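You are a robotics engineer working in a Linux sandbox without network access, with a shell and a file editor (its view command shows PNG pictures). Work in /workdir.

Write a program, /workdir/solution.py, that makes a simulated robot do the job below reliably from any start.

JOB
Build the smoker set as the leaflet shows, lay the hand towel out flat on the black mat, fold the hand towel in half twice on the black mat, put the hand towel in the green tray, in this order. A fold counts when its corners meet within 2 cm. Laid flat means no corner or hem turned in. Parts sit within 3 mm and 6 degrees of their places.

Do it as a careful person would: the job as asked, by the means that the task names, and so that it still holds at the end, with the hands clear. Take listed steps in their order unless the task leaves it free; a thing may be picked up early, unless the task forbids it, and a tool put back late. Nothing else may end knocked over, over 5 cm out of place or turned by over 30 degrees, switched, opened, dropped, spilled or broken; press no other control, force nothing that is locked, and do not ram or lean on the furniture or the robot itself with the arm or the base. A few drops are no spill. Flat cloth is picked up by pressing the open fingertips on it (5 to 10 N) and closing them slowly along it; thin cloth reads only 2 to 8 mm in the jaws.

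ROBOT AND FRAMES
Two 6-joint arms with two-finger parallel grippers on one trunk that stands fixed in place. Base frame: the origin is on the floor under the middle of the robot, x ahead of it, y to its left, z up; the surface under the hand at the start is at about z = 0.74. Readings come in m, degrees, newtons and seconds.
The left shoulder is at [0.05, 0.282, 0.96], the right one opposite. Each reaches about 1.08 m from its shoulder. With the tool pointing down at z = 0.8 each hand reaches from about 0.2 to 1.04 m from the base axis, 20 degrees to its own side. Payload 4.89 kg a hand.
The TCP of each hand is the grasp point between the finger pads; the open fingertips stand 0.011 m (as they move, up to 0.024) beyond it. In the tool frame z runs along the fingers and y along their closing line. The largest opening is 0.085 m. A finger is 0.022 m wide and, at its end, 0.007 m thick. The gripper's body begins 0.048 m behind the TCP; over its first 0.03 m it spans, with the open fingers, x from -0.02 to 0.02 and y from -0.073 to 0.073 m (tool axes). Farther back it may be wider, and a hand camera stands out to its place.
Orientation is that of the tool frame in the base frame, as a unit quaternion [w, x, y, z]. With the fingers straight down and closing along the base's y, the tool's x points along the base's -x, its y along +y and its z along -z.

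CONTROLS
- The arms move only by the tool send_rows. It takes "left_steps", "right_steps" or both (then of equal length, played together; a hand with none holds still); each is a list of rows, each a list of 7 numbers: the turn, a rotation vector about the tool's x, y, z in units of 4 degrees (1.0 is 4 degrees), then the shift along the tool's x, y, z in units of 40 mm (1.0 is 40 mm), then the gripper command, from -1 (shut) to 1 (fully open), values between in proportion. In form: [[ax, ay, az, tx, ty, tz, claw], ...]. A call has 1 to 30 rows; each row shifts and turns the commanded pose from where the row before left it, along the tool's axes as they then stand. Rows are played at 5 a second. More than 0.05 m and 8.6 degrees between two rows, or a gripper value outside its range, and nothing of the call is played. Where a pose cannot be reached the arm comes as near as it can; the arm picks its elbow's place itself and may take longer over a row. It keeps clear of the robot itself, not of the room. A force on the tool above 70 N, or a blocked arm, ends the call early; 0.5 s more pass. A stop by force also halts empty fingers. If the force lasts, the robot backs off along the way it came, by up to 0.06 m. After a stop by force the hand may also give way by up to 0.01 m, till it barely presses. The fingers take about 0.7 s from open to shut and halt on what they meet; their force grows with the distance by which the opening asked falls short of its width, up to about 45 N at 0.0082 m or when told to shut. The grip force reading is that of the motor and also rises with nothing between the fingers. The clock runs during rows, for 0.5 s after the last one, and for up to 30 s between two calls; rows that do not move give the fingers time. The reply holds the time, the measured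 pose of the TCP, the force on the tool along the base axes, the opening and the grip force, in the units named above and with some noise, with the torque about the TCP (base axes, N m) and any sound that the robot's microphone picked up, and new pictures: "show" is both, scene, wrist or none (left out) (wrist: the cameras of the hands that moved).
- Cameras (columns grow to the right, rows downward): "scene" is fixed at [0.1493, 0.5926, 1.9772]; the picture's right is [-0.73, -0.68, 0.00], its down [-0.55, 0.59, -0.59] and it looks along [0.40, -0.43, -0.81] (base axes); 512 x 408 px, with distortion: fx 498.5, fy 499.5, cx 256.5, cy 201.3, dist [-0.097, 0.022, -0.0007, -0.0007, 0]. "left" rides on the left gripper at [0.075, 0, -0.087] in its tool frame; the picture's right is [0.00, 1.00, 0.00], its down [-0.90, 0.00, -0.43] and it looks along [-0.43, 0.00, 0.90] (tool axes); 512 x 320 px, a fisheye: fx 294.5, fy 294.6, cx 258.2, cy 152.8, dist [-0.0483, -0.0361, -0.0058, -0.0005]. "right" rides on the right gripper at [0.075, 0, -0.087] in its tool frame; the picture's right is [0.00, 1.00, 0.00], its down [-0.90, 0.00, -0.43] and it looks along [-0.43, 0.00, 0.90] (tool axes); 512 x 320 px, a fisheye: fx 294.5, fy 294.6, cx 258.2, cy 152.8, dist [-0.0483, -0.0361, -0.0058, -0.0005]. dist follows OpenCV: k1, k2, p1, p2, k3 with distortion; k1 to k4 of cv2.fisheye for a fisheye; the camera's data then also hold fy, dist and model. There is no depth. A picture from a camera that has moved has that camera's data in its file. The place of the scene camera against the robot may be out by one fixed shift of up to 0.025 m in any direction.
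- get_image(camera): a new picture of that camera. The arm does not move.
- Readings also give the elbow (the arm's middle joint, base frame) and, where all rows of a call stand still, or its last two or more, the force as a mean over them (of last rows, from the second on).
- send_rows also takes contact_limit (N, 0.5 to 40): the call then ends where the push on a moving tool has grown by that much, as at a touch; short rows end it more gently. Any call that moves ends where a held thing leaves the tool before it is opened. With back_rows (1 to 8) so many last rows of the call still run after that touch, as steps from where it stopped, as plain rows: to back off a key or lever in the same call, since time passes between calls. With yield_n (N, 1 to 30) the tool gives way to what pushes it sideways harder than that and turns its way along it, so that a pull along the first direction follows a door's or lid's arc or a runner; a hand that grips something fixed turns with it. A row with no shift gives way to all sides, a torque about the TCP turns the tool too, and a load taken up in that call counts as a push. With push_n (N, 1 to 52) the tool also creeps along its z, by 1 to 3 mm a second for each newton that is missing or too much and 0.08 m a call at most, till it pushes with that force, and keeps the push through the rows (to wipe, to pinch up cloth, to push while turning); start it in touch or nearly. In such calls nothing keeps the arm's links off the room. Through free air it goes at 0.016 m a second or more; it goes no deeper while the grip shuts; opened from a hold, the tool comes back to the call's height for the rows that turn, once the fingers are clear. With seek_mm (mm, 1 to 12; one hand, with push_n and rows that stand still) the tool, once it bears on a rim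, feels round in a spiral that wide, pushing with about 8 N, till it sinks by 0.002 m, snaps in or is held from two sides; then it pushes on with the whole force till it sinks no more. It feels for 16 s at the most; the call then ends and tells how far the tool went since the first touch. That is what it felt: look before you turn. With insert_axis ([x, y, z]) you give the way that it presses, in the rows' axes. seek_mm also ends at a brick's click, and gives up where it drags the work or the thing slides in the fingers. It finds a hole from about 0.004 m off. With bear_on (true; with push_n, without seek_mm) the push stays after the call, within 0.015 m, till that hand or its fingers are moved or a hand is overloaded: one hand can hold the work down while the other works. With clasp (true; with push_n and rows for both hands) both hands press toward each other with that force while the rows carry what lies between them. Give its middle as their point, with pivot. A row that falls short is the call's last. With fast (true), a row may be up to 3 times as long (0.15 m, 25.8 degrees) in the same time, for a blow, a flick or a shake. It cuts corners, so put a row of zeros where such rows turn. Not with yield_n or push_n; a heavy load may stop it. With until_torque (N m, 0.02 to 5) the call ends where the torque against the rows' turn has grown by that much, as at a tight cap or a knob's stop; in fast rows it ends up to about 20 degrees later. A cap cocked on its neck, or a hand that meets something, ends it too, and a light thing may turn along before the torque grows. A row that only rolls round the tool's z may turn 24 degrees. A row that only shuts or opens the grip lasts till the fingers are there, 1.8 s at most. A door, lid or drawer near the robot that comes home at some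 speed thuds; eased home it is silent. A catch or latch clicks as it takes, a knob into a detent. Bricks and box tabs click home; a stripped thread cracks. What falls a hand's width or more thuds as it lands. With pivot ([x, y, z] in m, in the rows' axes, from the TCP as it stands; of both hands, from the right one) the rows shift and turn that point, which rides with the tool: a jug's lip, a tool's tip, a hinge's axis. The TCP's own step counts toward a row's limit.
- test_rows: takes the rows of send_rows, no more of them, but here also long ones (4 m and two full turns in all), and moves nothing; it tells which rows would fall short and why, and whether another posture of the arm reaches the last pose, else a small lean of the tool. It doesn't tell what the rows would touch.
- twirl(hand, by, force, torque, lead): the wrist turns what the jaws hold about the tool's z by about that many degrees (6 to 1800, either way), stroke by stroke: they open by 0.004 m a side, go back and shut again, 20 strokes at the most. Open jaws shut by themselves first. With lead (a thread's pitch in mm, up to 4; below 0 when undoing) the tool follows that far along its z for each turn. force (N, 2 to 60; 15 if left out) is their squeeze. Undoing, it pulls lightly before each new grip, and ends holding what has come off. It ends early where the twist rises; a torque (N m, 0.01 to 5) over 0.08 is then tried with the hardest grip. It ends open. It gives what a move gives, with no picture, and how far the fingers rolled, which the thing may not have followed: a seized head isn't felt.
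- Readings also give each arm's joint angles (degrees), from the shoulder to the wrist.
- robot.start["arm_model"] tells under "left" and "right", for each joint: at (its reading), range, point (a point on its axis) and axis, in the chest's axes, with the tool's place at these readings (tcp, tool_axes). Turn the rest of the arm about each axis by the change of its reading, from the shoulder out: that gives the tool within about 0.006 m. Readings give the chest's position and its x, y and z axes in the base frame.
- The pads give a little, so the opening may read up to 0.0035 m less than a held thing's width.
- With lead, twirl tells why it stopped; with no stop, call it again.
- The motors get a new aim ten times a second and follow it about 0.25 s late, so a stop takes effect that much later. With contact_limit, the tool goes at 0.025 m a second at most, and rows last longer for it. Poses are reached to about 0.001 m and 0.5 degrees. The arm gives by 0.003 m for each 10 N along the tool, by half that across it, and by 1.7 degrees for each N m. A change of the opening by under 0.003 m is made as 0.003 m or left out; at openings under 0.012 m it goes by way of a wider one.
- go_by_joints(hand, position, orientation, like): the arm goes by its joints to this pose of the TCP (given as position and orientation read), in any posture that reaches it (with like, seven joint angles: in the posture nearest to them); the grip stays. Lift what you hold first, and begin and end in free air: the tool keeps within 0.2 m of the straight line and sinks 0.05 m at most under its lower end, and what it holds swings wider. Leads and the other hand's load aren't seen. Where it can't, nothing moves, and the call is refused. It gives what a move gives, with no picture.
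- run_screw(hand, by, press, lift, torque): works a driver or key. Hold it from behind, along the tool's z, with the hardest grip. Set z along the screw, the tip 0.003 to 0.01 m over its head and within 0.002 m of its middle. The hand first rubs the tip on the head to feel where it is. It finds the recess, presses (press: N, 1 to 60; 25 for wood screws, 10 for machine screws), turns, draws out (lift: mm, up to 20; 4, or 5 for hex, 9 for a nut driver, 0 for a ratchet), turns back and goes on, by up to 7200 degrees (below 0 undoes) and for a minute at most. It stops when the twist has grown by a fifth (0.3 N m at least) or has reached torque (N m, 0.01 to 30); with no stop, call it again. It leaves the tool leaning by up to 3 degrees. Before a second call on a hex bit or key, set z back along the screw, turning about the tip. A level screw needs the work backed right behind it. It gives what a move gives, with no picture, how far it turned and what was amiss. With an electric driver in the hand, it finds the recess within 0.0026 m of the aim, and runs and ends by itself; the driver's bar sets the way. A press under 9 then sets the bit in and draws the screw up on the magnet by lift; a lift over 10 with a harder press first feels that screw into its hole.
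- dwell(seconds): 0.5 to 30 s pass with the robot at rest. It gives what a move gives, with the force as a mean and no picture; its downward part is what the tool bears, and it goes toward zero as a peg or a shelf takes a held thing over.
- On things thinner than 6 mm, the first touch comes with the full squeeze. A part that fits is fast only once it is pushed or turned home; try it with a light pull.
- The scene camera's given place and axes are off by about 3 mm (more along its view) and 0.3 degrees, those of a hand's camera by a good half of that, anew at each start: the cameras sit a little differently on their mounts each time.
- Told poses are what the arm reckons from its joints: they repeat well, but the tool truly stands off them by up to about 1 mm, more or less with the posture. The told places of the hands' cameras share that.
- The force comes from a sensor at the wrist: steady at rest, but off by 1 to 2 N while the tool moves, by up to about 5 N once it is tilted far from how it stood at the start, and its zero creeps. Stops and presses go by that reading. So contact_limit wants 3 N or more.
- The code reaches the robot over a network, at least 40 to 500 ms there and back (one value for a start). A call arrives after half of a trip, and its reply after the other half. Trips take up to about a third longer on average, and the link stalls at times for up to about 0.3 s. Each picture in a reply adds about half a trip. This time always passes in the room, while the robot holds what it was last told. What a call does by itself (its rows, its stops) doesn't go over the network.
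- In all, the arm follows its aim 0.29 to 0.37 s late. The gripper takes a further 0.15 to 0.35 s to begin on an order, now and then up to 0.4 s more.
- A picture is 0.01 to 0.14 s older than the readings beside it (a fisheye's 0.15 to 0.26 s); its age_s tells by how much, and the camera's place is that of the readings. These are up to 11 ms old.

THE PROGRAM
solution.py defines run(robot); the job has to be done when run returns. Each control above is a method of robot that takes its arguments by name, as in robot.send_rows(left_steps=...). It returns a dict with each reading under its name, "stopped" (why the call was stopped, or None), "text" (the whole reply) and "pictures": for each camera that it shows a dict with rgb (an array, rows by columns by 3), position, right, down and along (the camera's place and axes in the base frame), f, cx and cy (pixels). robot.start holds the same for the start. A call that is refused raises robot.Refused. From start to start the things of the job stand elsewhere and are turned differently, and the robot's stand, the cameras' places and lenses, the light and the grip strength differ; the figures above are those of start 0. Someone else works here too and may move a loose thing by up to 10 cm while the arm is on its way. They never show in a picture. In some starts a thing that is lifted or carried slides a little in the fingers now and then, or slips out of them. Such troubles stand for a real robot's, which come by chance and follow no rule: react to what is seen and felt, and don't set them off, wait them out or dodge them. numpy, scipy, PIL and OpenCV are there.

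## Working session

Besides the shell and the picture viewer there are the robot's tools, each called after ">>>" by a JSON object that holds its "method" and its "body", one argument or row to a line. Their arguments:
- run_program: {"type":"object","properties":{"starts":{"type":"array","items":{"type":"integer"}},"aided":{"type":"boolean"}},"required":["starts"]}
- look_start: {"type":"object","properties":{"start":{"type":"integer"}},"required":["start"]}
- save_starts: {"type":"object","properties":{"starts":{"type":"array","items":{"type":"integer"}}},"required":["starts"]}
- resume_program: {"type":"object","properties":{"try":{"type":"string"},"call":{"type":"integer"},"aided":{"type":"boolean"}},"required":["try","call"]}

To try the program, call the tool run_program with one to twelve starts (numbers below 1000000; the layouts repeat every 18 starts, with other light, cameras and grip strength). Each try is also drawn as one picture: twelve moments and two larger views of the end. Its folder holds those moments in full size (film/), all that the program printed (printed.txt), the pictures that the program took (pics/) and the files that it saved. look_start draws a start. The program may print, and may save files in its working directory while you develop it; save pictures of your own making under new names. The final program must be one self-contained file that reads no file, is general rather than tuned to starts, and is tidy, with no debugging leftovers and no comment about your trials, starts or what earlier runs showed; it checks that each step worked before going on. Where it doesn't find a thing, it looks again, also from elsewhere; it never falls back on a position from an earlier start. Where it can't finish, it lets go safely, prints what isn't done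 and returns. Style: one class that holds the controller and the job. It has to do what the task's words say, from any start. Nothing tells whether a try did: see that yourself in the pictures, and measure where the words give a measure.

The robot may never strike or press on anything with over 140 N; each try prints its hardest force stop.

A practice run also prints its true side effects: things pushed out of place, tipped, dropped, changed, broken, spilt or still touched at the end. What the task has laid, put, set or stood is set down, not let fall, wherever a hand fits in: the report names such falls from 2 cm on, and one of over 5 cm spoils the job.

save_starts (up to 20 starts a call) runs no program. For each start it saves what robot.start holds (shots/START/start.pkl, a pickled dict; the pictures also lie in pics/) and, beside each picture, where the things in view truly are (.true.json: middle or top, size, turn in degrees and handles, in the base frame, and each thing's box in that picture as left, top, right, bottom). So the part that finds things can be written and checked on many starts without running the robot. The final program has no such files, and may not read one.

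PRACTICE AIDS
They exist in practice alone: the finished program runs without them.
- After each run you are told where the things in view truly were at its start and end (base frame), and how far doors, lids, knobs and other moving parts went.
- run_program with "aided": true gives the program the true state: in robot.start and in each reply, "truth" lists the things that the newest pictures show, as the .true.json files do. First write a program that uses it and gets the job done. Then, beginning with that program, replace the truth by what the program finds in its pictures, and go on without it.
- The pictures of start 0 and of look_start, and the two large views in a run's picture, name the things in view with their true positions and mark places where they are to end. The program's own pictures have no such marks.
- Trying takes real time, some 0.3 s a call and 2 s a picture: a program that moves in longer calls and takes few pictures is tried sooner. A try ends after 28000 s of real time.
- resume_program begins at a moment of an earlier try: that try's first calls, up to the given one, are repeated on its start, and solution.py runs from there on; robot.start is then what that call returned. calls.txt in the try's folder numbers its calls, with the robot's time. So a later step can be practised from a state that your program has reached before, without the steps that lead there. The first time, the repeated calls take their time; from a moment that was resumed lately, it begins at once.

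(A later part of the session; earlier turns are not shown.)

>>> {"method": "run_program", "body": {
  "starts": [18,19,22,23,25,26,27,30,31,32,34,35],
  "aided": true
}}

```text
start 18: the program ran to its end; ended at 1677 s after 688 calls; force stops 0; side effects: none; picture: runs/011_start18/film.png
truly, at the start (base frame, m): slate serving board middle [0.844, -0.32, 0.747], turned -100.0 degrees; copper coaster middle [0.674, -0.216, 0.748], turned 95.0 degrees; small whisky glass middle [0.725, -0.334, 0.78], turned -87.0 degrees; grey chilling stone middle [0.605, -0.462, 0.752], turned -10.0 degrees; oak smoker top middle [0.637, -0.341, 0.759], turned -89.0 degrees; steel chip basket middle [0.73, -0.151, 0.751], turned -5.0 degrees; walnut smoker lid middle [0.593, -0.198, 0.757], turned 5.0 degrees; red oak chip tin middle [0.673, -0.575, 0.763], turned 80.0 degrees; blue almond dish middle [0.702, -0.472, 0.754], turned -74.0 degrees; hand towel middle [0.672, 0.35, 0.757], its own corners [[0.653, 0.395, 0.743], [0.581, 0.327, 0.745], [0.612, 0.242, 0.75], [0.725, 0.366, 0.769]], 41% lying open; black mat top [0.755, 0.045, 0.742], turned -90.0 degrees; tray top [0.905, 0.388, 0.744], turned -88.0 degrees
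truly, at the end (base frame, m): slate serving board middle [0.844, -0.32, 0.747], turned -100.0 degrees; hand towel middle [0.901, 0.4, 0.764], its own corners [[0.827, 0.46, 0.767], [0.822, 0.449, 0.767], [0.824, 0.441, 0.774], [0.835, 0.452, 0.748]], 22% lying open; black mat top [0.755, 0.045, 0.742], turned -90.0 degrees; tray top [0.905, 0.388, 0.744], turned -88.0 degrees; green tray middle [0.905, 0.388, 0.75], turned -88.0 degrees; leaflet middle [1.024, -0.03, 0.873], turned -90.0 degrees
truly, parts that move: pink gift box inner wall turns from 90 (shut) to 0 (open) degrees: -0 at the start, -0 to -0 on the way, -0 at the end; pink gift box wall top turns from 90 (shut) to 0 (open) degrees: -0 at the start, -0 to -0 on the way, -0 at the end; pink gift box right front ear turns from 90 (shut) to 0 (open) degrees: -0 at the start, -0 to -0 on the way, -0 at the end; pink gift box front wall turns from 90 (shut) to 0 (open) degrees: -0 at the start, -0 to -0 on the way, -0 at the end; pink gift box left front ear turns from 90 (shut) to 0 (open) degrees: -0 at the start, -0 to -0 on the way, -0 at the end

start 19: the program ran to its end; ended at 1617 s after 717 calls; force stops 2, the hardest at 84 N; side effects: pressed on the robot itself with the arm or base; picture: runs/011_start19/film.png
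truly, at the start (base frame, m): slate serving board middle [0.715, -0.29, 0.747], turned -90.0 degrees; copper coaster middle [0.554, -0.232, 0.748], turned -7.0 degrees; small whisky glass middle [0.595, -0.525, 0.78], turned 121.0 degrees; grey chilling stone middle [0.455, -0.248, 0.752], turned -104.0 degrees; oak smoker top middle [0.506, -0.389, 0.759], turned 176.0 degrees; steel chip basket middle [0.62, -0.174, 0.751], turned 91.0 degrees; walnut smoker lid middle [0.468, -0.184, 0.757], turned -123.0 degrees; red oak chip tin middle [0.624, -0.397, 0.763], turned 145.0 degrees; blue almond dish middle [0.467, -0.538, 0.754], turned -152.0 degrees; hand towel middle [0.52, 0.378, 0.757], its own corners [[0.501, 0.424, 0.743], [0.434, 0.347, 0.746], [0.456, 0.289, 0.754], [0.533, 0.421, 0.775]], 35% lying open; black mat top [0.605, 0.045, 0.742], turned -90.0 degrees; tray top [0.798, 0.36, 0.744], turned -81.0 degrees; leaflet middle [0.874, -0.03, 0.873], turned -90.0 degrees; green tray middle [0.798, 0.36, 0.75], turned -81.0 degrees
truly, at the end (base frame, m): slate serving board middle [0.715, -0.29, 0.747], turned -90.0 degrees; oak smoker top middle [0.714, -0.29, 0.843], turned -174.0 degrees; walnut smoker lid middle [0.715, -0.29, 0.879], turned -133.0 degrees; red oak chip tin middle [0.714, -0.371, 0.771], turned -90.0 degrees; hand towel middle [0.796, 0.364, 0.76], its own corners [[0.718, 0.4, 0.768], [0.728, 0.42, 0.747], [0.727, 0.425, 0.751], [0.724, 0.419, 0.756]], 24% lying open; black mat top [0.605, 0.045, 0.742], turned -90.0 degrees; tray top [0.798, 0.36, 0.744], turned -81.0 degrees; green tray middle [0.798, 0.36, 0.75], turned -81.0 degrees; leaflet middle [0.874, -0.03, 0.873], turned -90.0 degrees; leaflet middle [1.069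, 0.02, 0.873], turned 90.0 degrees
truly, parts that move: pink gift box inner wall turns from 90 (shut) to 0 (open) degrees: -0 at the start, -0 to -0 on the way, -0 at the end; pink gift box wall top turns from 90 (shut) to 0 (open) degrees: -0 at the start, -0 to -0 on the way, -0 at the end; pink gift box front wall turns from 90 (shut) to 0 (open) degrees: -0 at the start, -0 to -0 on the way, -0 at the end; pink gift box right front ear turns from 90 (shut) to 0 (open) degrees: -0 at the start, -0 to -0 on the way, -0 at the end; pink gift box left front ear turns from 90 (shut) to 0 (open) degrees: -0 at the start, -0 to -0 on the way, -0 at the end

start 22: the program ran to its end; ended at 1530 s after 668 calls; force stops 0; side effects: none; picture: runs/011_start22/film.png
truly, at the start (base frame, m): slate serving board middle [0.785, -0.069, 0.749], turned -90.0 degrees; copper coaster middle [0.617, -0.142, 0.748], turned 33.0 degrees; small whisky glass middle [0.593, -0.475, 0.78], turned -13.0 degrees; grey chilling stone middle [0.691, -0.111, 0.752], turned 100.0 degrees; oak smoker top middle [0.589, -0.272, 0.759], turned 49.0 degrees; steel chip basket middle [0.538, -0.082, 0.751], turned -166.0 degrees; walnut smoker lid middle [0.81, -0.243, 0.757], turned -149.0 degrees; red oak chip tin middle [0.695, -0.406, 0.763], turned -150.0 degrees; blue almond dish middle [0.896, -0.296, 0.754], turned 30.0 degrees; hand towel middle [0.614, 0.477, 0.757], its own corners [[0.578, 0.515, 0.743], [0.543, 0.418, 0.746], [0.585, 0.372, 0.759], [0.614, 0.525, 0.771]], 36% lying open; black mat top [0.705, 0.145, 0.742], turned -90.0 degrees; tray top [0.864, 0.478, 0.744], turned -81.0 degrees; green tray middle [0.864, 0.478, 0.75], turned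 -81.0 degrees
truly, at the end (base frame, m): slate serving board middle [0.785, -0.158, 0.747], turned -90.0 degrees; copper coaster middle [0.786, -0.157, 0.756], turned 44.0 degrees; small whisky glass middle [0.786, -0.156, 0.792], turned 27.0 degrees; oak smoker top middle [0.786, -0.155, 0.843], turned 70.0 degrees; walnut smoker lid middle [0.785, -0.154, 0.879], turned -179.0 degrees; red oak chip tin middle [0.786, -0.238, 0.771], turned -90.0 degrees; blue almond dish middle [0.786, -0.075, 0.762], turned -43.0 degrees; hand towel middle [0.856, 0.484, 0.759], its own corners [[0.775, 0.523, 0.751], [0.779, 0.543, 0.75], [0.789, 0.543, 0.75], [0.775, 0.513, 0.756]], 25% lying open; black mat top [0.705, 0.145, 0.742], turned -90.0 degrees; tray top [0.864, 0.478, 0.744], turned -81.0 degrees; green tray middle [0.864, 0.478, 0.75], turned -81.0 degrees; pink gift box inner wall middle [0.69, -0.671, 0.741], turned to -0.0 degrees (shut 90.0, open 0.0); pink gift box right front ear middle [0.587, -0.731, 0.741], turned to -0.0 degrees (shut 90.0, open 0.0); pink gift box wall top middle [0.69, -0.7, 0.741], turned to -0.0 degrees (shut 90.0, open 0.0)
truly, parts that move: pink gift box inner wall turns from 90 (shut) to 0 (open) degrees: -0 at the start, -0 to -0 on the way, -0 at the end; pink gift box wall top turns from 90 (shut) to 0 (open) degrees: -0 at the start, -0 to -0 on the way, -0 at the end; pink gift box right front ear turns from 90 (shut) to 0 (open) degrees: -0 at the start, -0 to -0 on the way, -0 at the end; pink gift box front wall turns from 90 (shut) to 0 (open) degrees: -0 at the start, -0 to -0 on the way, -0 at the end; pink gift box left front ear turns from 90 (shut) to 0 (open) degrees: -0 at the start, -0 to -0 on the way, -0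 at the end

start 23: the program ran to its end; ended at 1344 s after 520 calls; force stops 0; side effects: none; picture: runs/011_start23/film.png
truly, at the start (base frame, m): slate serving board middle [0.878, -0.271, 0.747], turned 176.0 degrees; copper coaster middle [0.653, -0.49, 0.748], turned -102.0 degrees; small whisky glass middle [0.667, -0.308, 0.78], turned -58.0 degrees; grey chilling stone middle [0.668, -0.154, 0.752], turned 57.0 degrees; oak smoker top middle [0.524, -0.256, 0.759], turned -106.0 degrees; steel chip basket middle [0.521, -0.162, 0.751], turned -16.0 degrees; walnut smoker lid middle [0.696, -0.221, 0.757], turned -175.0 degrees; red oak chip tin middle [0.562, -0.353, 0.763], turned 97.0 degrees; blue almond dish middle [0.535, -0.502, 0.754], turned -54.0 degrees; hand towel middle [0.575, 0.369, 0.759], its own corners [[0.541, 0.411, 0.743], [0.504, 0.304, 0.745], [0.534, 0.269, 0.767], [0.71, 0.448, 0.743]], 41% lying open; black mat top [0.655, 0.095, 0.742], turned -90.0 degrees; tray top [0.857, 0.421, 0.744], turned -79.0 degrees; green tray middle [0.857, 0.421, 0.75], turned -79.0 degrees; leaflet middle [0.921, 0.023, 0.873], turned -90.0 degrees
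truly, at the end (base frame, m): slate serving board middle [0.878, -0.271, 0.747], turned 176.0 degrees; copper coaster middle [0.877, -0.27, 0.756], turned -86.0 degrees; small whisky glass middle [0.878, -0.271, 0.792], turned -53.0 degrees; oak smoker top middle [0.878, -0.271, 0.843], turned -99.0 degrees; walnut smoker lid middle [0.878, -0.271, 0.879], turned -179.0 degrees; red oak chip tin middle [0.959, -0.276, 0.771], turned -7.0 degrees; blue almond dish middle [0.796, -0.266, 0.762], turned -19.0 degrees; hand towel middle [0.852, 0.427, 0.759], its own corners [[0.783, 0.485, 0.747], [0.786, 0.493, 0.753], [0.782, 0.49, 0.757], [0.781, 0.476, 0.766]], 25% lying open; black mat top [0.655, 0.095, 0.742], turned -90.0 degrees; tray top [0.857, 0.421, 0.744], turned -79.0 degrees; green tray middle [0.857, 0.421, 0.75], turned -79.0 degrees; leaflet middle [0.921, 0.023, 0.873], turned -90.0 degrees; leaflet middle [1.119, 0.07, 0.873], turned 90.0 degrees
truly, parts that move: pink gift box inner wall turns from 90 (shut) to 0 (open) degrees: -0 at the start, -0 to -0 on the way, -0 at the end; pink gift box wall top turns from 90 (shut) to 0 (open) degrees: -0 at the start, -0 to -0 on the way, -0 at the end; pink gift box front wall turns from 90 (shut) to 0 (open) degrees: -0 at the start, -0 to -0 on the way, -0 at the end; pink gift box left front ear turns from 90 (shut) to 0 (open) degrees: -0 at the start, -0 to -0 on the way, -0 at the end; pink gift box right front ear turns from 90 (shut) to 0 (open) degrees: -0 at the start, -0 to -0 on the way, -0 at the end

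start 25: the program ran to its end; ended at 1384 s after 531 calls; force stops 0; side effects: none; picture: runs/011_start25/film.png
truly, at the start (base frame, m): slate serving board middle [0.712, -0.285, 0.747], turned -90.0 degrees; copper coaster middle [0.479, -0.243, 0.748], turned 157.0 degrees; small whisky glass middle [0.579, -0.366, 0.78], turned 156.0 degrees; grey chilling stone middle [0.434, -0.368, 0.752], turned 95.0 degrees; oak smoker top middle [0.566, -0.494, 0.759], turned 24.0 degrees; steel chip basket middle [0.624, -0.19, 0.751], turned 3.0 degrees; walnut smoker lid middle [0.527, -0.165, 0.757], turned 2.0 degrees; red oak chip tin middle [0.501, -0.321, 0.763], turned 0.0 degrees; blue almond dish middle [0.814, -0.392, 0.754], turned -18.0 degrees; hand towel middle [0.516, 0.329, 0.76], its own corners [[0.492, 0.374, 0.743], [0.446, 0.267, 0.746], [0.474, 0.233, 0.772], [0.505, 0.372, 0.772]], 30% lying open; black mat top [0.605, 0.045, 0.742], turned -90.0 degrees; tray top [0.752, 0.368, 0.744], turned -90.0 degrees; leaflet middle [0.874, -0.03, 0.873], turned -90.0 degrees; green tray middle [0.752, 0.368, 0.75], turned -90.0 degrees
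truly, at the end (base frame, m): slate serving board middle [0.712, -0.285, 0.747], turned -90.0 degrees; copper coaster middle [0.712, -0.285, 0.756], turned 87.0 degrees; small whisky glass middle [0.712, -0.286, 0.792], turned 166.0 degrees; oak smoker top middle [0.712, -0.286, 0.843], turned 44.0 degrees; walnut smoker lid middle [0.711, -0.285, 0.879], turned -9.0 degrees; red oak chip tin middle [0.712, -0.366, 0.771], turned -89.0 degrees; hand towel middle [0.736, 0.369, 0.758], its own corners [[0.68, 0.433, 0.771], [0.678, 0.447, 0.762], [0.688, 0.446, 0.752], [0.69, 0.443, 0.747]], 26% lying open; black mat top [0.605, 0.045, 0.742], turned -90.0 degrees; tray top [0.748, 0.366, 0.744], turned -89.0 degrees; green tray middle [0.748, 0.366, 0.75], turned -89.0 degrees; leaflet middle [0.874, -0.03, 0.873], turned -90.0 degrees
truly, parts that move: pink gift box inner wall turns from 90 (shut) to 0 (open) degrees: -0 at the start, -0 to -0 on the way, -0 at the end; pink gift box wall top turns from 90 (shut) to 0 (open) degrees: -0 at the start, -0 to -0 on the way, -0 at the end; pink gift box front wall turns from 90 (shut) to 0 (open) degrees: -0 at the start, -0 to -0 on the way, -0 at the end; pink gift box right front ear turns from 90 (shut) to 0 (open) degrees: -0 at the start, -0 to -0 on the way, -0 at the end

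start 26: the program ran to its end; ended at 1345 s after 546 calls; force stops 0; side effects: none; picture: runs/011_start26/film.png
truly, at the start (base frame, m): slate serving board middle [0.704, -0.176, 0.749], turned 96.0 degrees; copper coaster middle [0.573, -0.208, 0.748], turned 89.0 degrees; small whisky glass middle [0.478, -0.148, 0.78], turned 54.0 degrees; grey chilling stone middle [0.637, -0.403, 0.752], turned 1.0 degrees; oak smoker top middle [0.474, -0.269, 0.759], turned -80.0 degrees; steel chip basket middle [0.598, -0.322, 0.751], turned 105.0 degrees; walnut smoker lid middle [0.74, -0.378, 0.757], turned -24.0 degrees; red oak chip tin middle [0.561, -0.407, 0.763], turned -37.0 degrees; blue almond dish middle [0.446, -0.413, 0.754], turned 43.0 degrees; hand towel middle [0.529, 0.44, 0.758], its own corners [[0.492, 0.495, 0.743], [0.465, 0.381, 0.746], [0.482, 0.342, 0.749], [0.544, 0.464, 0.762]], 38% lying open; black mat top [0.605, 0.095, 0.742], turned -90.0 degrees; tray top [0.786, 0.426, 0.744], turned -89.0 degrees; green tray middle [0.786, 0.426, 0.75], turned -89.0 degrees; leaflet middle [0.874, 0.02, 0.873], turned -90.0 degrees
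truly, at the end (base frame, m): slate serving board middle [0.707, -0.211, 0.747], turned 96.0 degrees; copper coaster middle [0.708, -0.21, 0.756], turned 84.0 degrees; small whisky glass middle [0.707, -0.209, 0.792], turned 40.0 degrees; oak smoker top middle [0.708, -0.208, 0.843], turned -74.0 degrees; walnut smoker lid middle [0.707, -0.208, 0.879], turned -8.0 degrees; red oak chip tin middle [0.715, -0.291, 0.771], turned -88.0 degrees; blue almond dish middle [0.699, -0.131, 0.762], turned -22.0 degrees; hand towel middle [0.521, 0.163, 0.755], its own corners [[0.447, 0.225, 0.746], [0.467, 0.168, 0.789], [0.452, 0.229, 0.758], [0.454, 0.229, 0.75]], 26% lying open; black mat top [0.605, 0.095, 0.742], turned -90.0 degrees; tray top [0.786, 0.426, 0.744], turned -89.0 degrees; green tray middle [0.786, 0.426, 0.75], turned -89.0 degrees; leaflet middle [0.874, 0.02, 0.873], turned -90.0 degrees
truly, parts that move: pink gift box inner wall turns from 90 (shut) to 0 (open) degrees: -0 at the start, -0 to -0 on the way, -0 at the end; pink gift box wall top turns from 90 (shut) to 0 (open) degrees: -0 at the start, -0 to -0 on the way, -0 at the end; pink gift box front wall turns from 90 (shut) to 0 (open) degrees: -0 at the start, -0 to -0 on the way, -0 at the end; pink gift box left front ear turns from 90 (shut) to 0 (open) degrees: -0 at the start, -0 to -0 on the way, -0 at the end; pink gift box right front ear turns from 90 (shut) to 0 (open) degrees: -0 at the start, -0 to -0 on the way, -0 at the end

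start 27: the program ran to its end; ended at 1504 s after 645 calls; force stops 0; side effects: none; picture: runs/011_start27/film.png
truly, at the start (base frame, m): slate serving board middle [0.815, -0.29, 0.747], turned -90.0 degrees; copper coaster middle [0.708, -0.284, 0.748], turned -101.0 degrees; small whisky glass middle [0.7, -0.373, 0.78], turned -81.0 degrees; grey chilling stone middle [0.612, -0.19, 0.752], turned -55.0 degrees; oak smoker top middle [0.595, -0.332, 0.759], turned -104.0 degrees; steel chip basket middle [0.696, -0.216, 0.751], turned -91.0 degrees; walnut smoker lid middle [0.615, -0.249, 0.757], turned -177.0 degrees; red oak chip tin middle [0.643, -0.475, 0.763], turned 125.0 degrees; blue almond dish middle [0.744, -0.532, 0.754], turned 78.0 degrees; hand towel middle [0.625, 0.391, 0.758], its own corners [[0.586, 0.431, 0.743], [0.553, 0.33, 0.746], [0.598, 0.287, 0.763], [0.625, 0.436, 0.767]], 36% lying open; black mat top [0.705, 0.045, 0.742], turned -90.0 degrees; tray top [0.906, 0.345, 0.744], turned -109.0 degrees; pink gift box inner wall middle [0.69, -0.771, 0.741], turned to -0.0 degrees (shut 90.0, open 0.0); green tray middle [0.906, 0.345, 0.75], turned -109.0 degrees
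truly, at the end (base frame, m): slate serving board middle [0.815, -0.29, 0.747], turned -90.0 degrees; copper coaster middle [0.815, -0.29, 0.756], turned 29.0 degrees; small whisky glass middle [0.815, -0.291, 0.792], turned -72.0 degrees; blue almond dish middle [0.816, -0.21, 0.762], turned 23.0 degrees; hand towel middle [0.911, 0.355, 0.76], its own corners [[0.861, 0.428, 0.762], [0.863, 0.426, 0.747], [0.874, 0.438, 0.756], [0.864, 0.431, 0.757]], 24% lying open; black mat top [0.705, 0.045, 0.742], turned -90.0 degrees; tray top [0.904, 0.345, 0.744], turned -109.0 degrees; green tray middle [0.904, 0.345, 0.75], turned -109.0 degrees; leaflet middle [0.974, -0.03, 0.873], turned -90.0 degrees; leaflet middle [1.169, 0.02, 0.873], turned 90.0 degrees
truly, parts that move: pink gift box inner wall turns from 90 (shut) to 0 (open) degrees: -0 at the start, -0 to -0 on the way, -0 at the end; pink gift box wall top turns from 90 (shut) to 0 (open) degrees: -0 at the start, -0 to -0 on the way, -0 at the end; pink gift box right front ear turns from 90 (shut) to 0 (open) degrees: -0 at the start, -0 to -0 on the way, -0 at the end; pink gift box front wall turns from 90 (shut) to 0 (open) degrees: -0 at the start, -0 to -0 on the way, -0 at the end; pink gift box left front ear turns from 90 (shut) to 0 (open) degrees: -0 at the start, -0 to -0 on the way, -0 at the end

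start 30: the program ran to its end; ended at 1495 s after 603 calls; force stops 0; side effects: none; picture: runs/011_start30/film.png
truly, at the start (base frame, m): slate serving board middle [0.884, -0.352, 0.747], turned -159.0 degrees; copper coaster middle [0.628, -0.497, 0.748], turned -176.0 degrees; small whisky glass middle [0.69, -0.285, 0.78], turned -88.0 degrees; grey chilling stone middle [0.664, -0.197, 0.752], turned -123.0 degrees; oak smoker top middle [0.552, -0.388, 0.759], turned 113.0 degrees; steel chip basket middle [0.576, -0.203, 0.751], turned 143.0 degrees; walnut smoker lid middle [0.565, -0.289, 0.757], turned -20.0 degrees; red oak chip tin middle [0.504, -0.503, 0.763], turned 85.0 degrees; blue almond dish middle [0.753, -0.5, 0.754], turned -118.0 degrees; hand towel middle [0.592, 0.36, 0.757], its own corners [[0.569, 0.405, 0.743], [0.505, 0.326, 0.746], [0.531, 0.271, 0.76], [0.604, 0.407, 0.764]], 36% lying open; black mat top [0.655, 0.045, 0.742], turned -90.0 degrees; tray top [0.841, 0.362, 0.744], turned -107.0 degrees
truly, at the end (base frame, m): slate serving board middle [0.884, -0.352, 0.747], turned -159.0 degrees; copper coaster middle [0.883, -0.352, 0.756], turned -164.0 degrees; small whisky glass middle [0.883, -0.352, 0.792], turned -97.0 degrees; oak smoker top middle [0.884, -0.352, 0.843], turned 114.0 degrees; walnut smoker lid middle [0.884, -0.353, 0.879], turned -30.0 degrees; red oak chip tin middle [0.807, -0.381, 0.771], turned -159.0 degrees; blue almond dish middle [0.961, -0.323, 0.762], turned 112.0 degrees; hand towel middle [0.634, 0.059, 0.76], its own corners [[0.557, 0.135, 0.745], [0.646, -0.071, 0.747], [0.56, 0.139, 0.762], [0.56, 0.138, 0.75]], 28% lying open; tray top [0.84,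 0.362, 0.744], turned -107.0 degrees; leaflet middle [0.92, -0.024, 0.873], turned -90.0 degrees; green tray middle [0.84, 0.362, 0.75], turned -107.0 degrees
truly, parts that move: pink gift box inner wall turns from 90 (shut) to 0 (open) degrees: -0 at the start, -0 to -0 on the way, -0 at the end; pink gift box wall top turns from 90 (shut) to 0 (open) degrees: -0 at the start, -0 to -0 on the way, -0 at the end; pink gift box front wall turns from 90 (shut) to 0 (open) degrees: -0 at the start, -0 to -0 on the way, -0 at the end; pink gift box left front ear turns from 90 (shut) to 0 (open) degrees: -0 at the start, -0 to -0 on the way, -0 at the end; pink gift box right front ear turns from 90 (shut) to 0 (open) degrees: -0 at the start, -0 to -0 on the way, -0 at the end

start 31: the program ran to its end; ended at 1635 s after 743 calls; force stops 0; side effects: none; picture: runs/011_start31/film.png
truly, at the start (base frame, m): slate serving board middle [0.815, -0.29, 0.747], turned -90.0 degrees; copper coaster middle [0.673, -0.226, 0.748], turned -164.0 degrees; small whisky glass middle [0.815, -0.493, 0.78], turned 119.0 degrees; grey chilling stone middle [0.716, -0.311, 0.752], turned -93.0 degrees; oak smoker top middle [0.691, -0.537, 0.759], turned -68.0 degrees; steel chip basket middle [0.649, -0.149, 0.751], turned 52.0 degrees; walnut smoker lid middle [0.588, -0.268, 0.757], turned -115.0 degrees; red oak chip tin middle [0.57, -0.359, 0.763], turned -144.0 degrees; blue almond dish middle [0.683, -0.418, 0.754], turned -74.0 degrees; hand towel middle [0.624, 0.362, 0.758], its own corners [[0.601, 0.412, 0.743], [0.537, 0.327, 0.746], [0.565, 0.273, 0.761], [0.639, 0.408, 0.762]], 35% lying open; black mat top [0.705, 0.045, 0.742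], turned -90.0 degrees; tray top [0.87, 0.373, 0.744], turned -99.0 degrees; green tray middle [0.87, 0.373, 0.75], turned -99.0 degrees; leaflet middle [0.974, -0.03, 0.873], turned -90.0 degrees
truly, at the end (base frame, m): slate serving board middle [0.815, -0.29, 0.747], turned -90.0 degrees; copper coaster middle [0.815, -0.29, 0.756], turned -144.0 degrees; small whisky glass middle [0.814, -0.29, 0.792], turned 143.0 degrees; oak smoker top middle [0.814, -0.29, 0.843], turned -51.0 degrees; walnut smoker lid middle [0.816, -0.289, 0.879], turned -156.0 degrees; red oak chip tin middle [0.814, -0.37, 0.771], turned -88.0 degrees; blue almond dish middle [0.814, -0.21, 0.762], turned -144.0 degrees; hand towel middle [0.871, 0.384, 0.763], its own corners [[0.816, 0.458, 0.768], [0.817, 0.462, 0.756], [0.813, 0.455, 0.747], [0.834, 0.449, 0.747]], 23% lying open; black mat top [0.705, 0.045, 0.742], turned -90.0 degrees; tray top [0.87, 0.373, 0.744], turned -99.0 degrees; green tray middle [0.87, 0.373, 0.75], turned -99.0 degrees; leaflet middle [0.974, -0.03, 0.873], turned -90.0 degrees
truly, parts that move: pink gift box inner wall turns from 90 (shut) to 0 (open) degrees: -0 at the start, -0 to -0 on the way, -0 at the end; pink gift box wall top turns from 90 (shut) to 0 (open) degrees: -0 at the start, -0 to -0 on the way, -0 at the end; pink gift box left front ear turns from 90 (shut) to 0 (open) degrees: -0 at the start, -0 to -0 on the way, -0 at the end; pink gift box front wall turns from 90 (shut) to 0 (open) degrees: -0 at the start, -0 to -0 on the way, -0 at the end; pink gift box right front ear turns from 90 (shut) to 0 (open) degrees: -0 at the start, -0 to -0 on the way, -0 at the end

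start 32: the program ran to its end; ended at 1487 s after 583 calls; force stops 0; side effects: none; picture: runs/011_start32/film.png
truly, at the start (base frame, m): slate serving board middle [0.881, -0.382, 0.747], turned -90.0 degrees; copper coaster middle [0.778, -0.332, 0.748], turned 63.0 degrees; small whisky glass middle [0.7, -0.552, 0.78], turned 53.0 degrees; grey chilling stone middle [0.799, -0.247, 0.753], turned -73.0 degrees; oak smoker top middle [0.736, -0.438, 0.759], turned 116.0 degrees; steel chip basket middle [0.977, -0.433, 0.751], turned 72.0 degrees; walnut smoker lid middle [0.803, -0.567, 0.757], turned -22.0 degrees; red oak chip tin middle [0.638, -0.364, 0.763], turned -102.0 degrees; blue almond dish middle [0.679, -0.278, 0.754], turned -69.0 degrees; hand towel middle [0.72, 0.244, 0.758], its own corners [[0.715, 0.298, 0.743], [0.631, 0.235, 0.745], [0.635, 0.164, 0.753], [0.748, 0.276, 0.783]], 37% lying open; black mat top [0.805, -0.055, 0.742], turned -90.0 degrees; tray top [0.976, 0.28, 0.744], turned -83.0 degrees
truly, at the end (base frame, m): slate serving board middle [0.881, -0.382, 0.747], turned -90.0 degrees; copper coaster middle [0.881, -0.382, 0.756], turned 63.0 degrees; small whisky glass middle [0.881, -0.382, 0.792], turned 63.0 degrees; oak smoker top middle [0.881, -0.382, 0.843], turned 117.0 degrees; walnut smoker lid middle [0.882, -0.382, 0.879], turned -12.0 degrees; red oak chip tin middle [0.881, -0.463, 0.771], turned -90.0 degrees; blue almond dish middle [0.881, -0.3, 0.762], turned -149.0 degrees; hand towel middle [0.718, 0.027, 0.755], its own corners [[0.65, 0.096, 0.763], [0.654, 0.026, 0.788], [0.647, 0.089, 0.745], [0.657, 0.095, 0.755]], 27% lying open; black mat top [0.805, -0.055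, 0.742], turned -90.0 degrees; tray top [0.974, 0.279, 0.744], turned -83.0 degrees; green tray middle [0.974, 0.279, 0.75], turned -83.0 degrees; leaflet middle [1.074, -0.13, 0.873], turned -90.0 degrees
truly, parts that move: pink gift box inner wall turns from 90 (shut) to 0 (open) degrees: -0 at the start, -0 to -0 on the way, -0 at the end; pink gift box wall top turns from 90 (shut) to 0 (open) degrees: -0 at the start, -0 to -0 on the way, -0 at the end; pink gift box right front ear turns from 90 (shut) to 0 (open) degrees: -0 at the start, -0 to -0 on the way, -0 at the end; pink gift box front wall turns from 90 (shut) to 0 (open) degrees: -0 at the start, -0 to -0 on the way, -0 at the end; pink gift box left front ear turns from 90 (shut) to 0 (open) degrees: -0 at the start, -0 to -0 on the way, -0 at the end

start 34: the program ran to its end; ended at 1294 s after 514 calls; force stops 0; side effects: none; picture: runs/011_start34/film.png
truly, at the start (base frame, m): slate serving board middle [0.77, 0.006, 0.747], turned 57.0 degrees; copper coaster middle [0.533, 0.16, 0.748], turned -117.0 degrees; small whisky glass middle [0.58, 0.053, 0.78], turned -103.0 degrees; grey chilling stone middle [0.444, 0.217, 0.752], turned 55.0 degrees; oak smoker top middle [0.471, 0.025, 0.759], turned -79.0 degrees; steel chip basket middle [0.589, 0.239, 0.751], turned -37.0 degrees; walnut smoker lid middle [0.424, 0.141, 0.757], turned -121.0 degrees; red oak chip tin middle [0.526, -0.136, 0.763], turned -174.0 degrees; blue almond dish middle [0.602, -0.045, 0.754], turned 64.0 degrees; hand towel middle [0.523, 0.826, 0.757], its own corners [[0.487, 0.865, 0.743], [0.453, 0.765, 0.745], [0.491, 0.723, 0.763], [0.521, 0.874, 0.767]], 35% lying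 open; black mat top [0.605, 0.445, 0.742], turned -90.0 degrees; tray top [0.787, 0.773, 0.744], turned -105.0 degrees
truly, at the end (base frame, m): slate serving board middle [0.77, 0.006, 0.747], turned 57.0 degrees; copper coaster middle [0.772, 0.005, 0.756], turned -157.0 degrees; small whisky glass middle [0.773, 0.005, 0.792], turned -116.0 degrees; oak smoker top middle [0.772, 0.004, 0.843], turned -91.0 degrees; red oak chip tin middle [0.726, -0.063, 0.771], turned -123.0 degrees; blue almond dish middle [0.815, 0.074, 0.762], turned -28.0 degrees; hand towel middle [0.609, 0.459, 0.745], its own corners [[0.471, 0.596, 0.748], [0.471, 0.324, 0.75], [0.749, 0.328, 0.745], [0.743, 0.6, 0.746]], 99% lying open; black mat top [0.605, 0.445, 0.742], turned -90.0 degrees; tray top [0.784, 0.773, 0.744], turned -104.0 degrees; leaflet middle [0.874, 0.37, 0.873], turned -90.0 degrees; green tray middle [0.784, 0.773, 0.75], turned -104.0 degrees; leaflet middle [1.069, 0.42, 0.873], turned 90.0 degrees
truly, parts that move: pink gift box inner wall turns from 90 (shut) to 0 (open) degrees: -0 at the start, -0 to -0 on the way, -0 at the end; pink gift box wall top turns from 90 (shut) to 0 (open) degrees: -0 at the start, -0 to -0 on the way, -0 at the end; pink gift box right front ear turns from 90 (shut) to 0 (open) degrees: -0 at the start, -0 to -0 on the way, -0 at the end; pink gift box front wall turns from 90 (shut) to 0 (open) degrees: -0 at the start, -0 to -0 on the way, -0 at the end; pink gift box left front ear turns from 90 (shut) to 0 (open) degrees: -0 at the start, -0 to -0 on the way, -0 at the end

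start 35: the program ran to its end; ended at 1544 s after 657 calls; force stops 0; side effects: none; picture: runs/011_start35/film.png
truly, at the start (base frame, m): slate serving board middle [0.865, -0.29, 0.747], turned -90.0 degrees; copper coaster middle [0.726, -0.259, 0.748], turned -129.0 degrees; small whisky glass middle [0.714, -0.156, 0.781], turned 4.0 degrees; grey chilling stone middle [0.783, -0.37, 0.752], turned 7.0 degrees; oak smoker top middle [0.642, -0.547, 0.759], turned -94.0 degrees; steel chip basket middle [0.605, -0.199, 0.751], turned 120.0 degrees; walnut smoker lid middle [0.624, -0.318, 0.757], turned 158.0 degrees; red oak chip tin middle [0.573, -0.453, 0.763], turned 104.0 degrees; blue almond dish middle [0.673, -0.39, 0.754], turned -5.0 degrees; hand towel middle [0.677, 0.328, 0.759], its own corners [[0.643, 0.384, 0.743], [0.618, 0.267, 0.747], [0.636, 0.225, 0.749], [0.682, 0.338, 0.781]], 36% lying open; black mat top [0.755, 0.045, 0.742], turned -90.0 degrees; tray top [0.972, 0.338, 0.744], turned -92.0 degrees
truly, at the end (base frame, m): slate serving board middle [0.865, -0.29, 0.747], turned -90.0 degrees; copper coaster middle [0.866, -0.289, 0.756], turned 172.0 degrees; small whisky glass middle [0.865, -0.29, 0.792], turned -6.0 degrees; oak smoker top middle [0.865, -0.289, 0.843], turned -64.0 degrees; walnut smoker lid middle [0.865, -0.289, 0.879], turned 129.0 degrees; red oak chip tin middle [0.865, -0.37, 0.771], turned -88.0 degrees; blue almond dish middle [0.864, -0.21, 0.762], turned -85.0 degrees; hand towel middle [0.96, 0.337, 0.758], its own corners [[0.885, 0.392, 0.759], [0.91, 0.405, 0.747], [0.914, 0.411, 0.751], [0.896, 0.403, 0.747]], 26% lying open; black mat top [0.755, 0.045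, 0.742], turned -90.0 degrees; tray top [0.97, 0.337, 0.744], turned -92.0 degrees; green tray middle [0.97, 0.337, 0.75], turned -92.0 degrees
truly, parts that move: pink gift box inner wall turns from 90 (shut) to 0 (open) degrees: -0 at the start, -0 to -0 on the way, -0 at the end; pink gift box wall top turns from 90 (shut) to 0 (open) degrees: -0 at the start, -0 to -0 on the way, -0 at the end; pink gift box right front ear turns from 90 (shut) to 0 (open) degrees: -0 at the start, -0 to -0 on the way, -0 at the end; pink gift box front wall turns from 90 (shut) to 0 (open) degrees: -0 at the start, -0 to -0 on the way, -0 at the end
```

```bash
cd /workdir; ls; ls runs | tail -15; wc -l src/*.py dev.py solution.py tools/*.py
```

```text
__pycache__
build.sh
dev.py
lib.py
main.py
pics
runs
shots
solution.py
src
src_v1
src_v2
start0
tools
view
010_start5
010_start6
010_start8
011_start18
011_start19
011_start22
011_start23
011_start25
011_start26
011_start27
011_start30
011_start31
011_start32
011_start34
011_start35
   211 src/00_head.py
   118 src/10_motion.py
   305 src/20_vision.py
   390 src/30_parts.py
   393 src/40_towel.py
     3 src/90_tail.py
    83 dev.py
    57 solution.py
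    16 tools/crop.py
    71 tools/dry.py
    22 tools/geo.py
    18 tools/lay.py
    18 tools/montage.py
    31 tools/off.py
    12 tools/ptruth.py
    14 tools/raw.py
     8 tools/t1.py
    19 tools/t2.py
    15 tools/t3.py
    21 tools/t4.py
    10 tools/t5.py
    14 tools/t6.py
    10 tools/t7.py
    19 tools/t8.py
    18 tools/t9.py
    16 tools/tcorn.py
    18 tools/tfold1.py
    15 tools/tlog.py
    29 tools/tsum.py
    17 tools/tv.py
  1991 total
```

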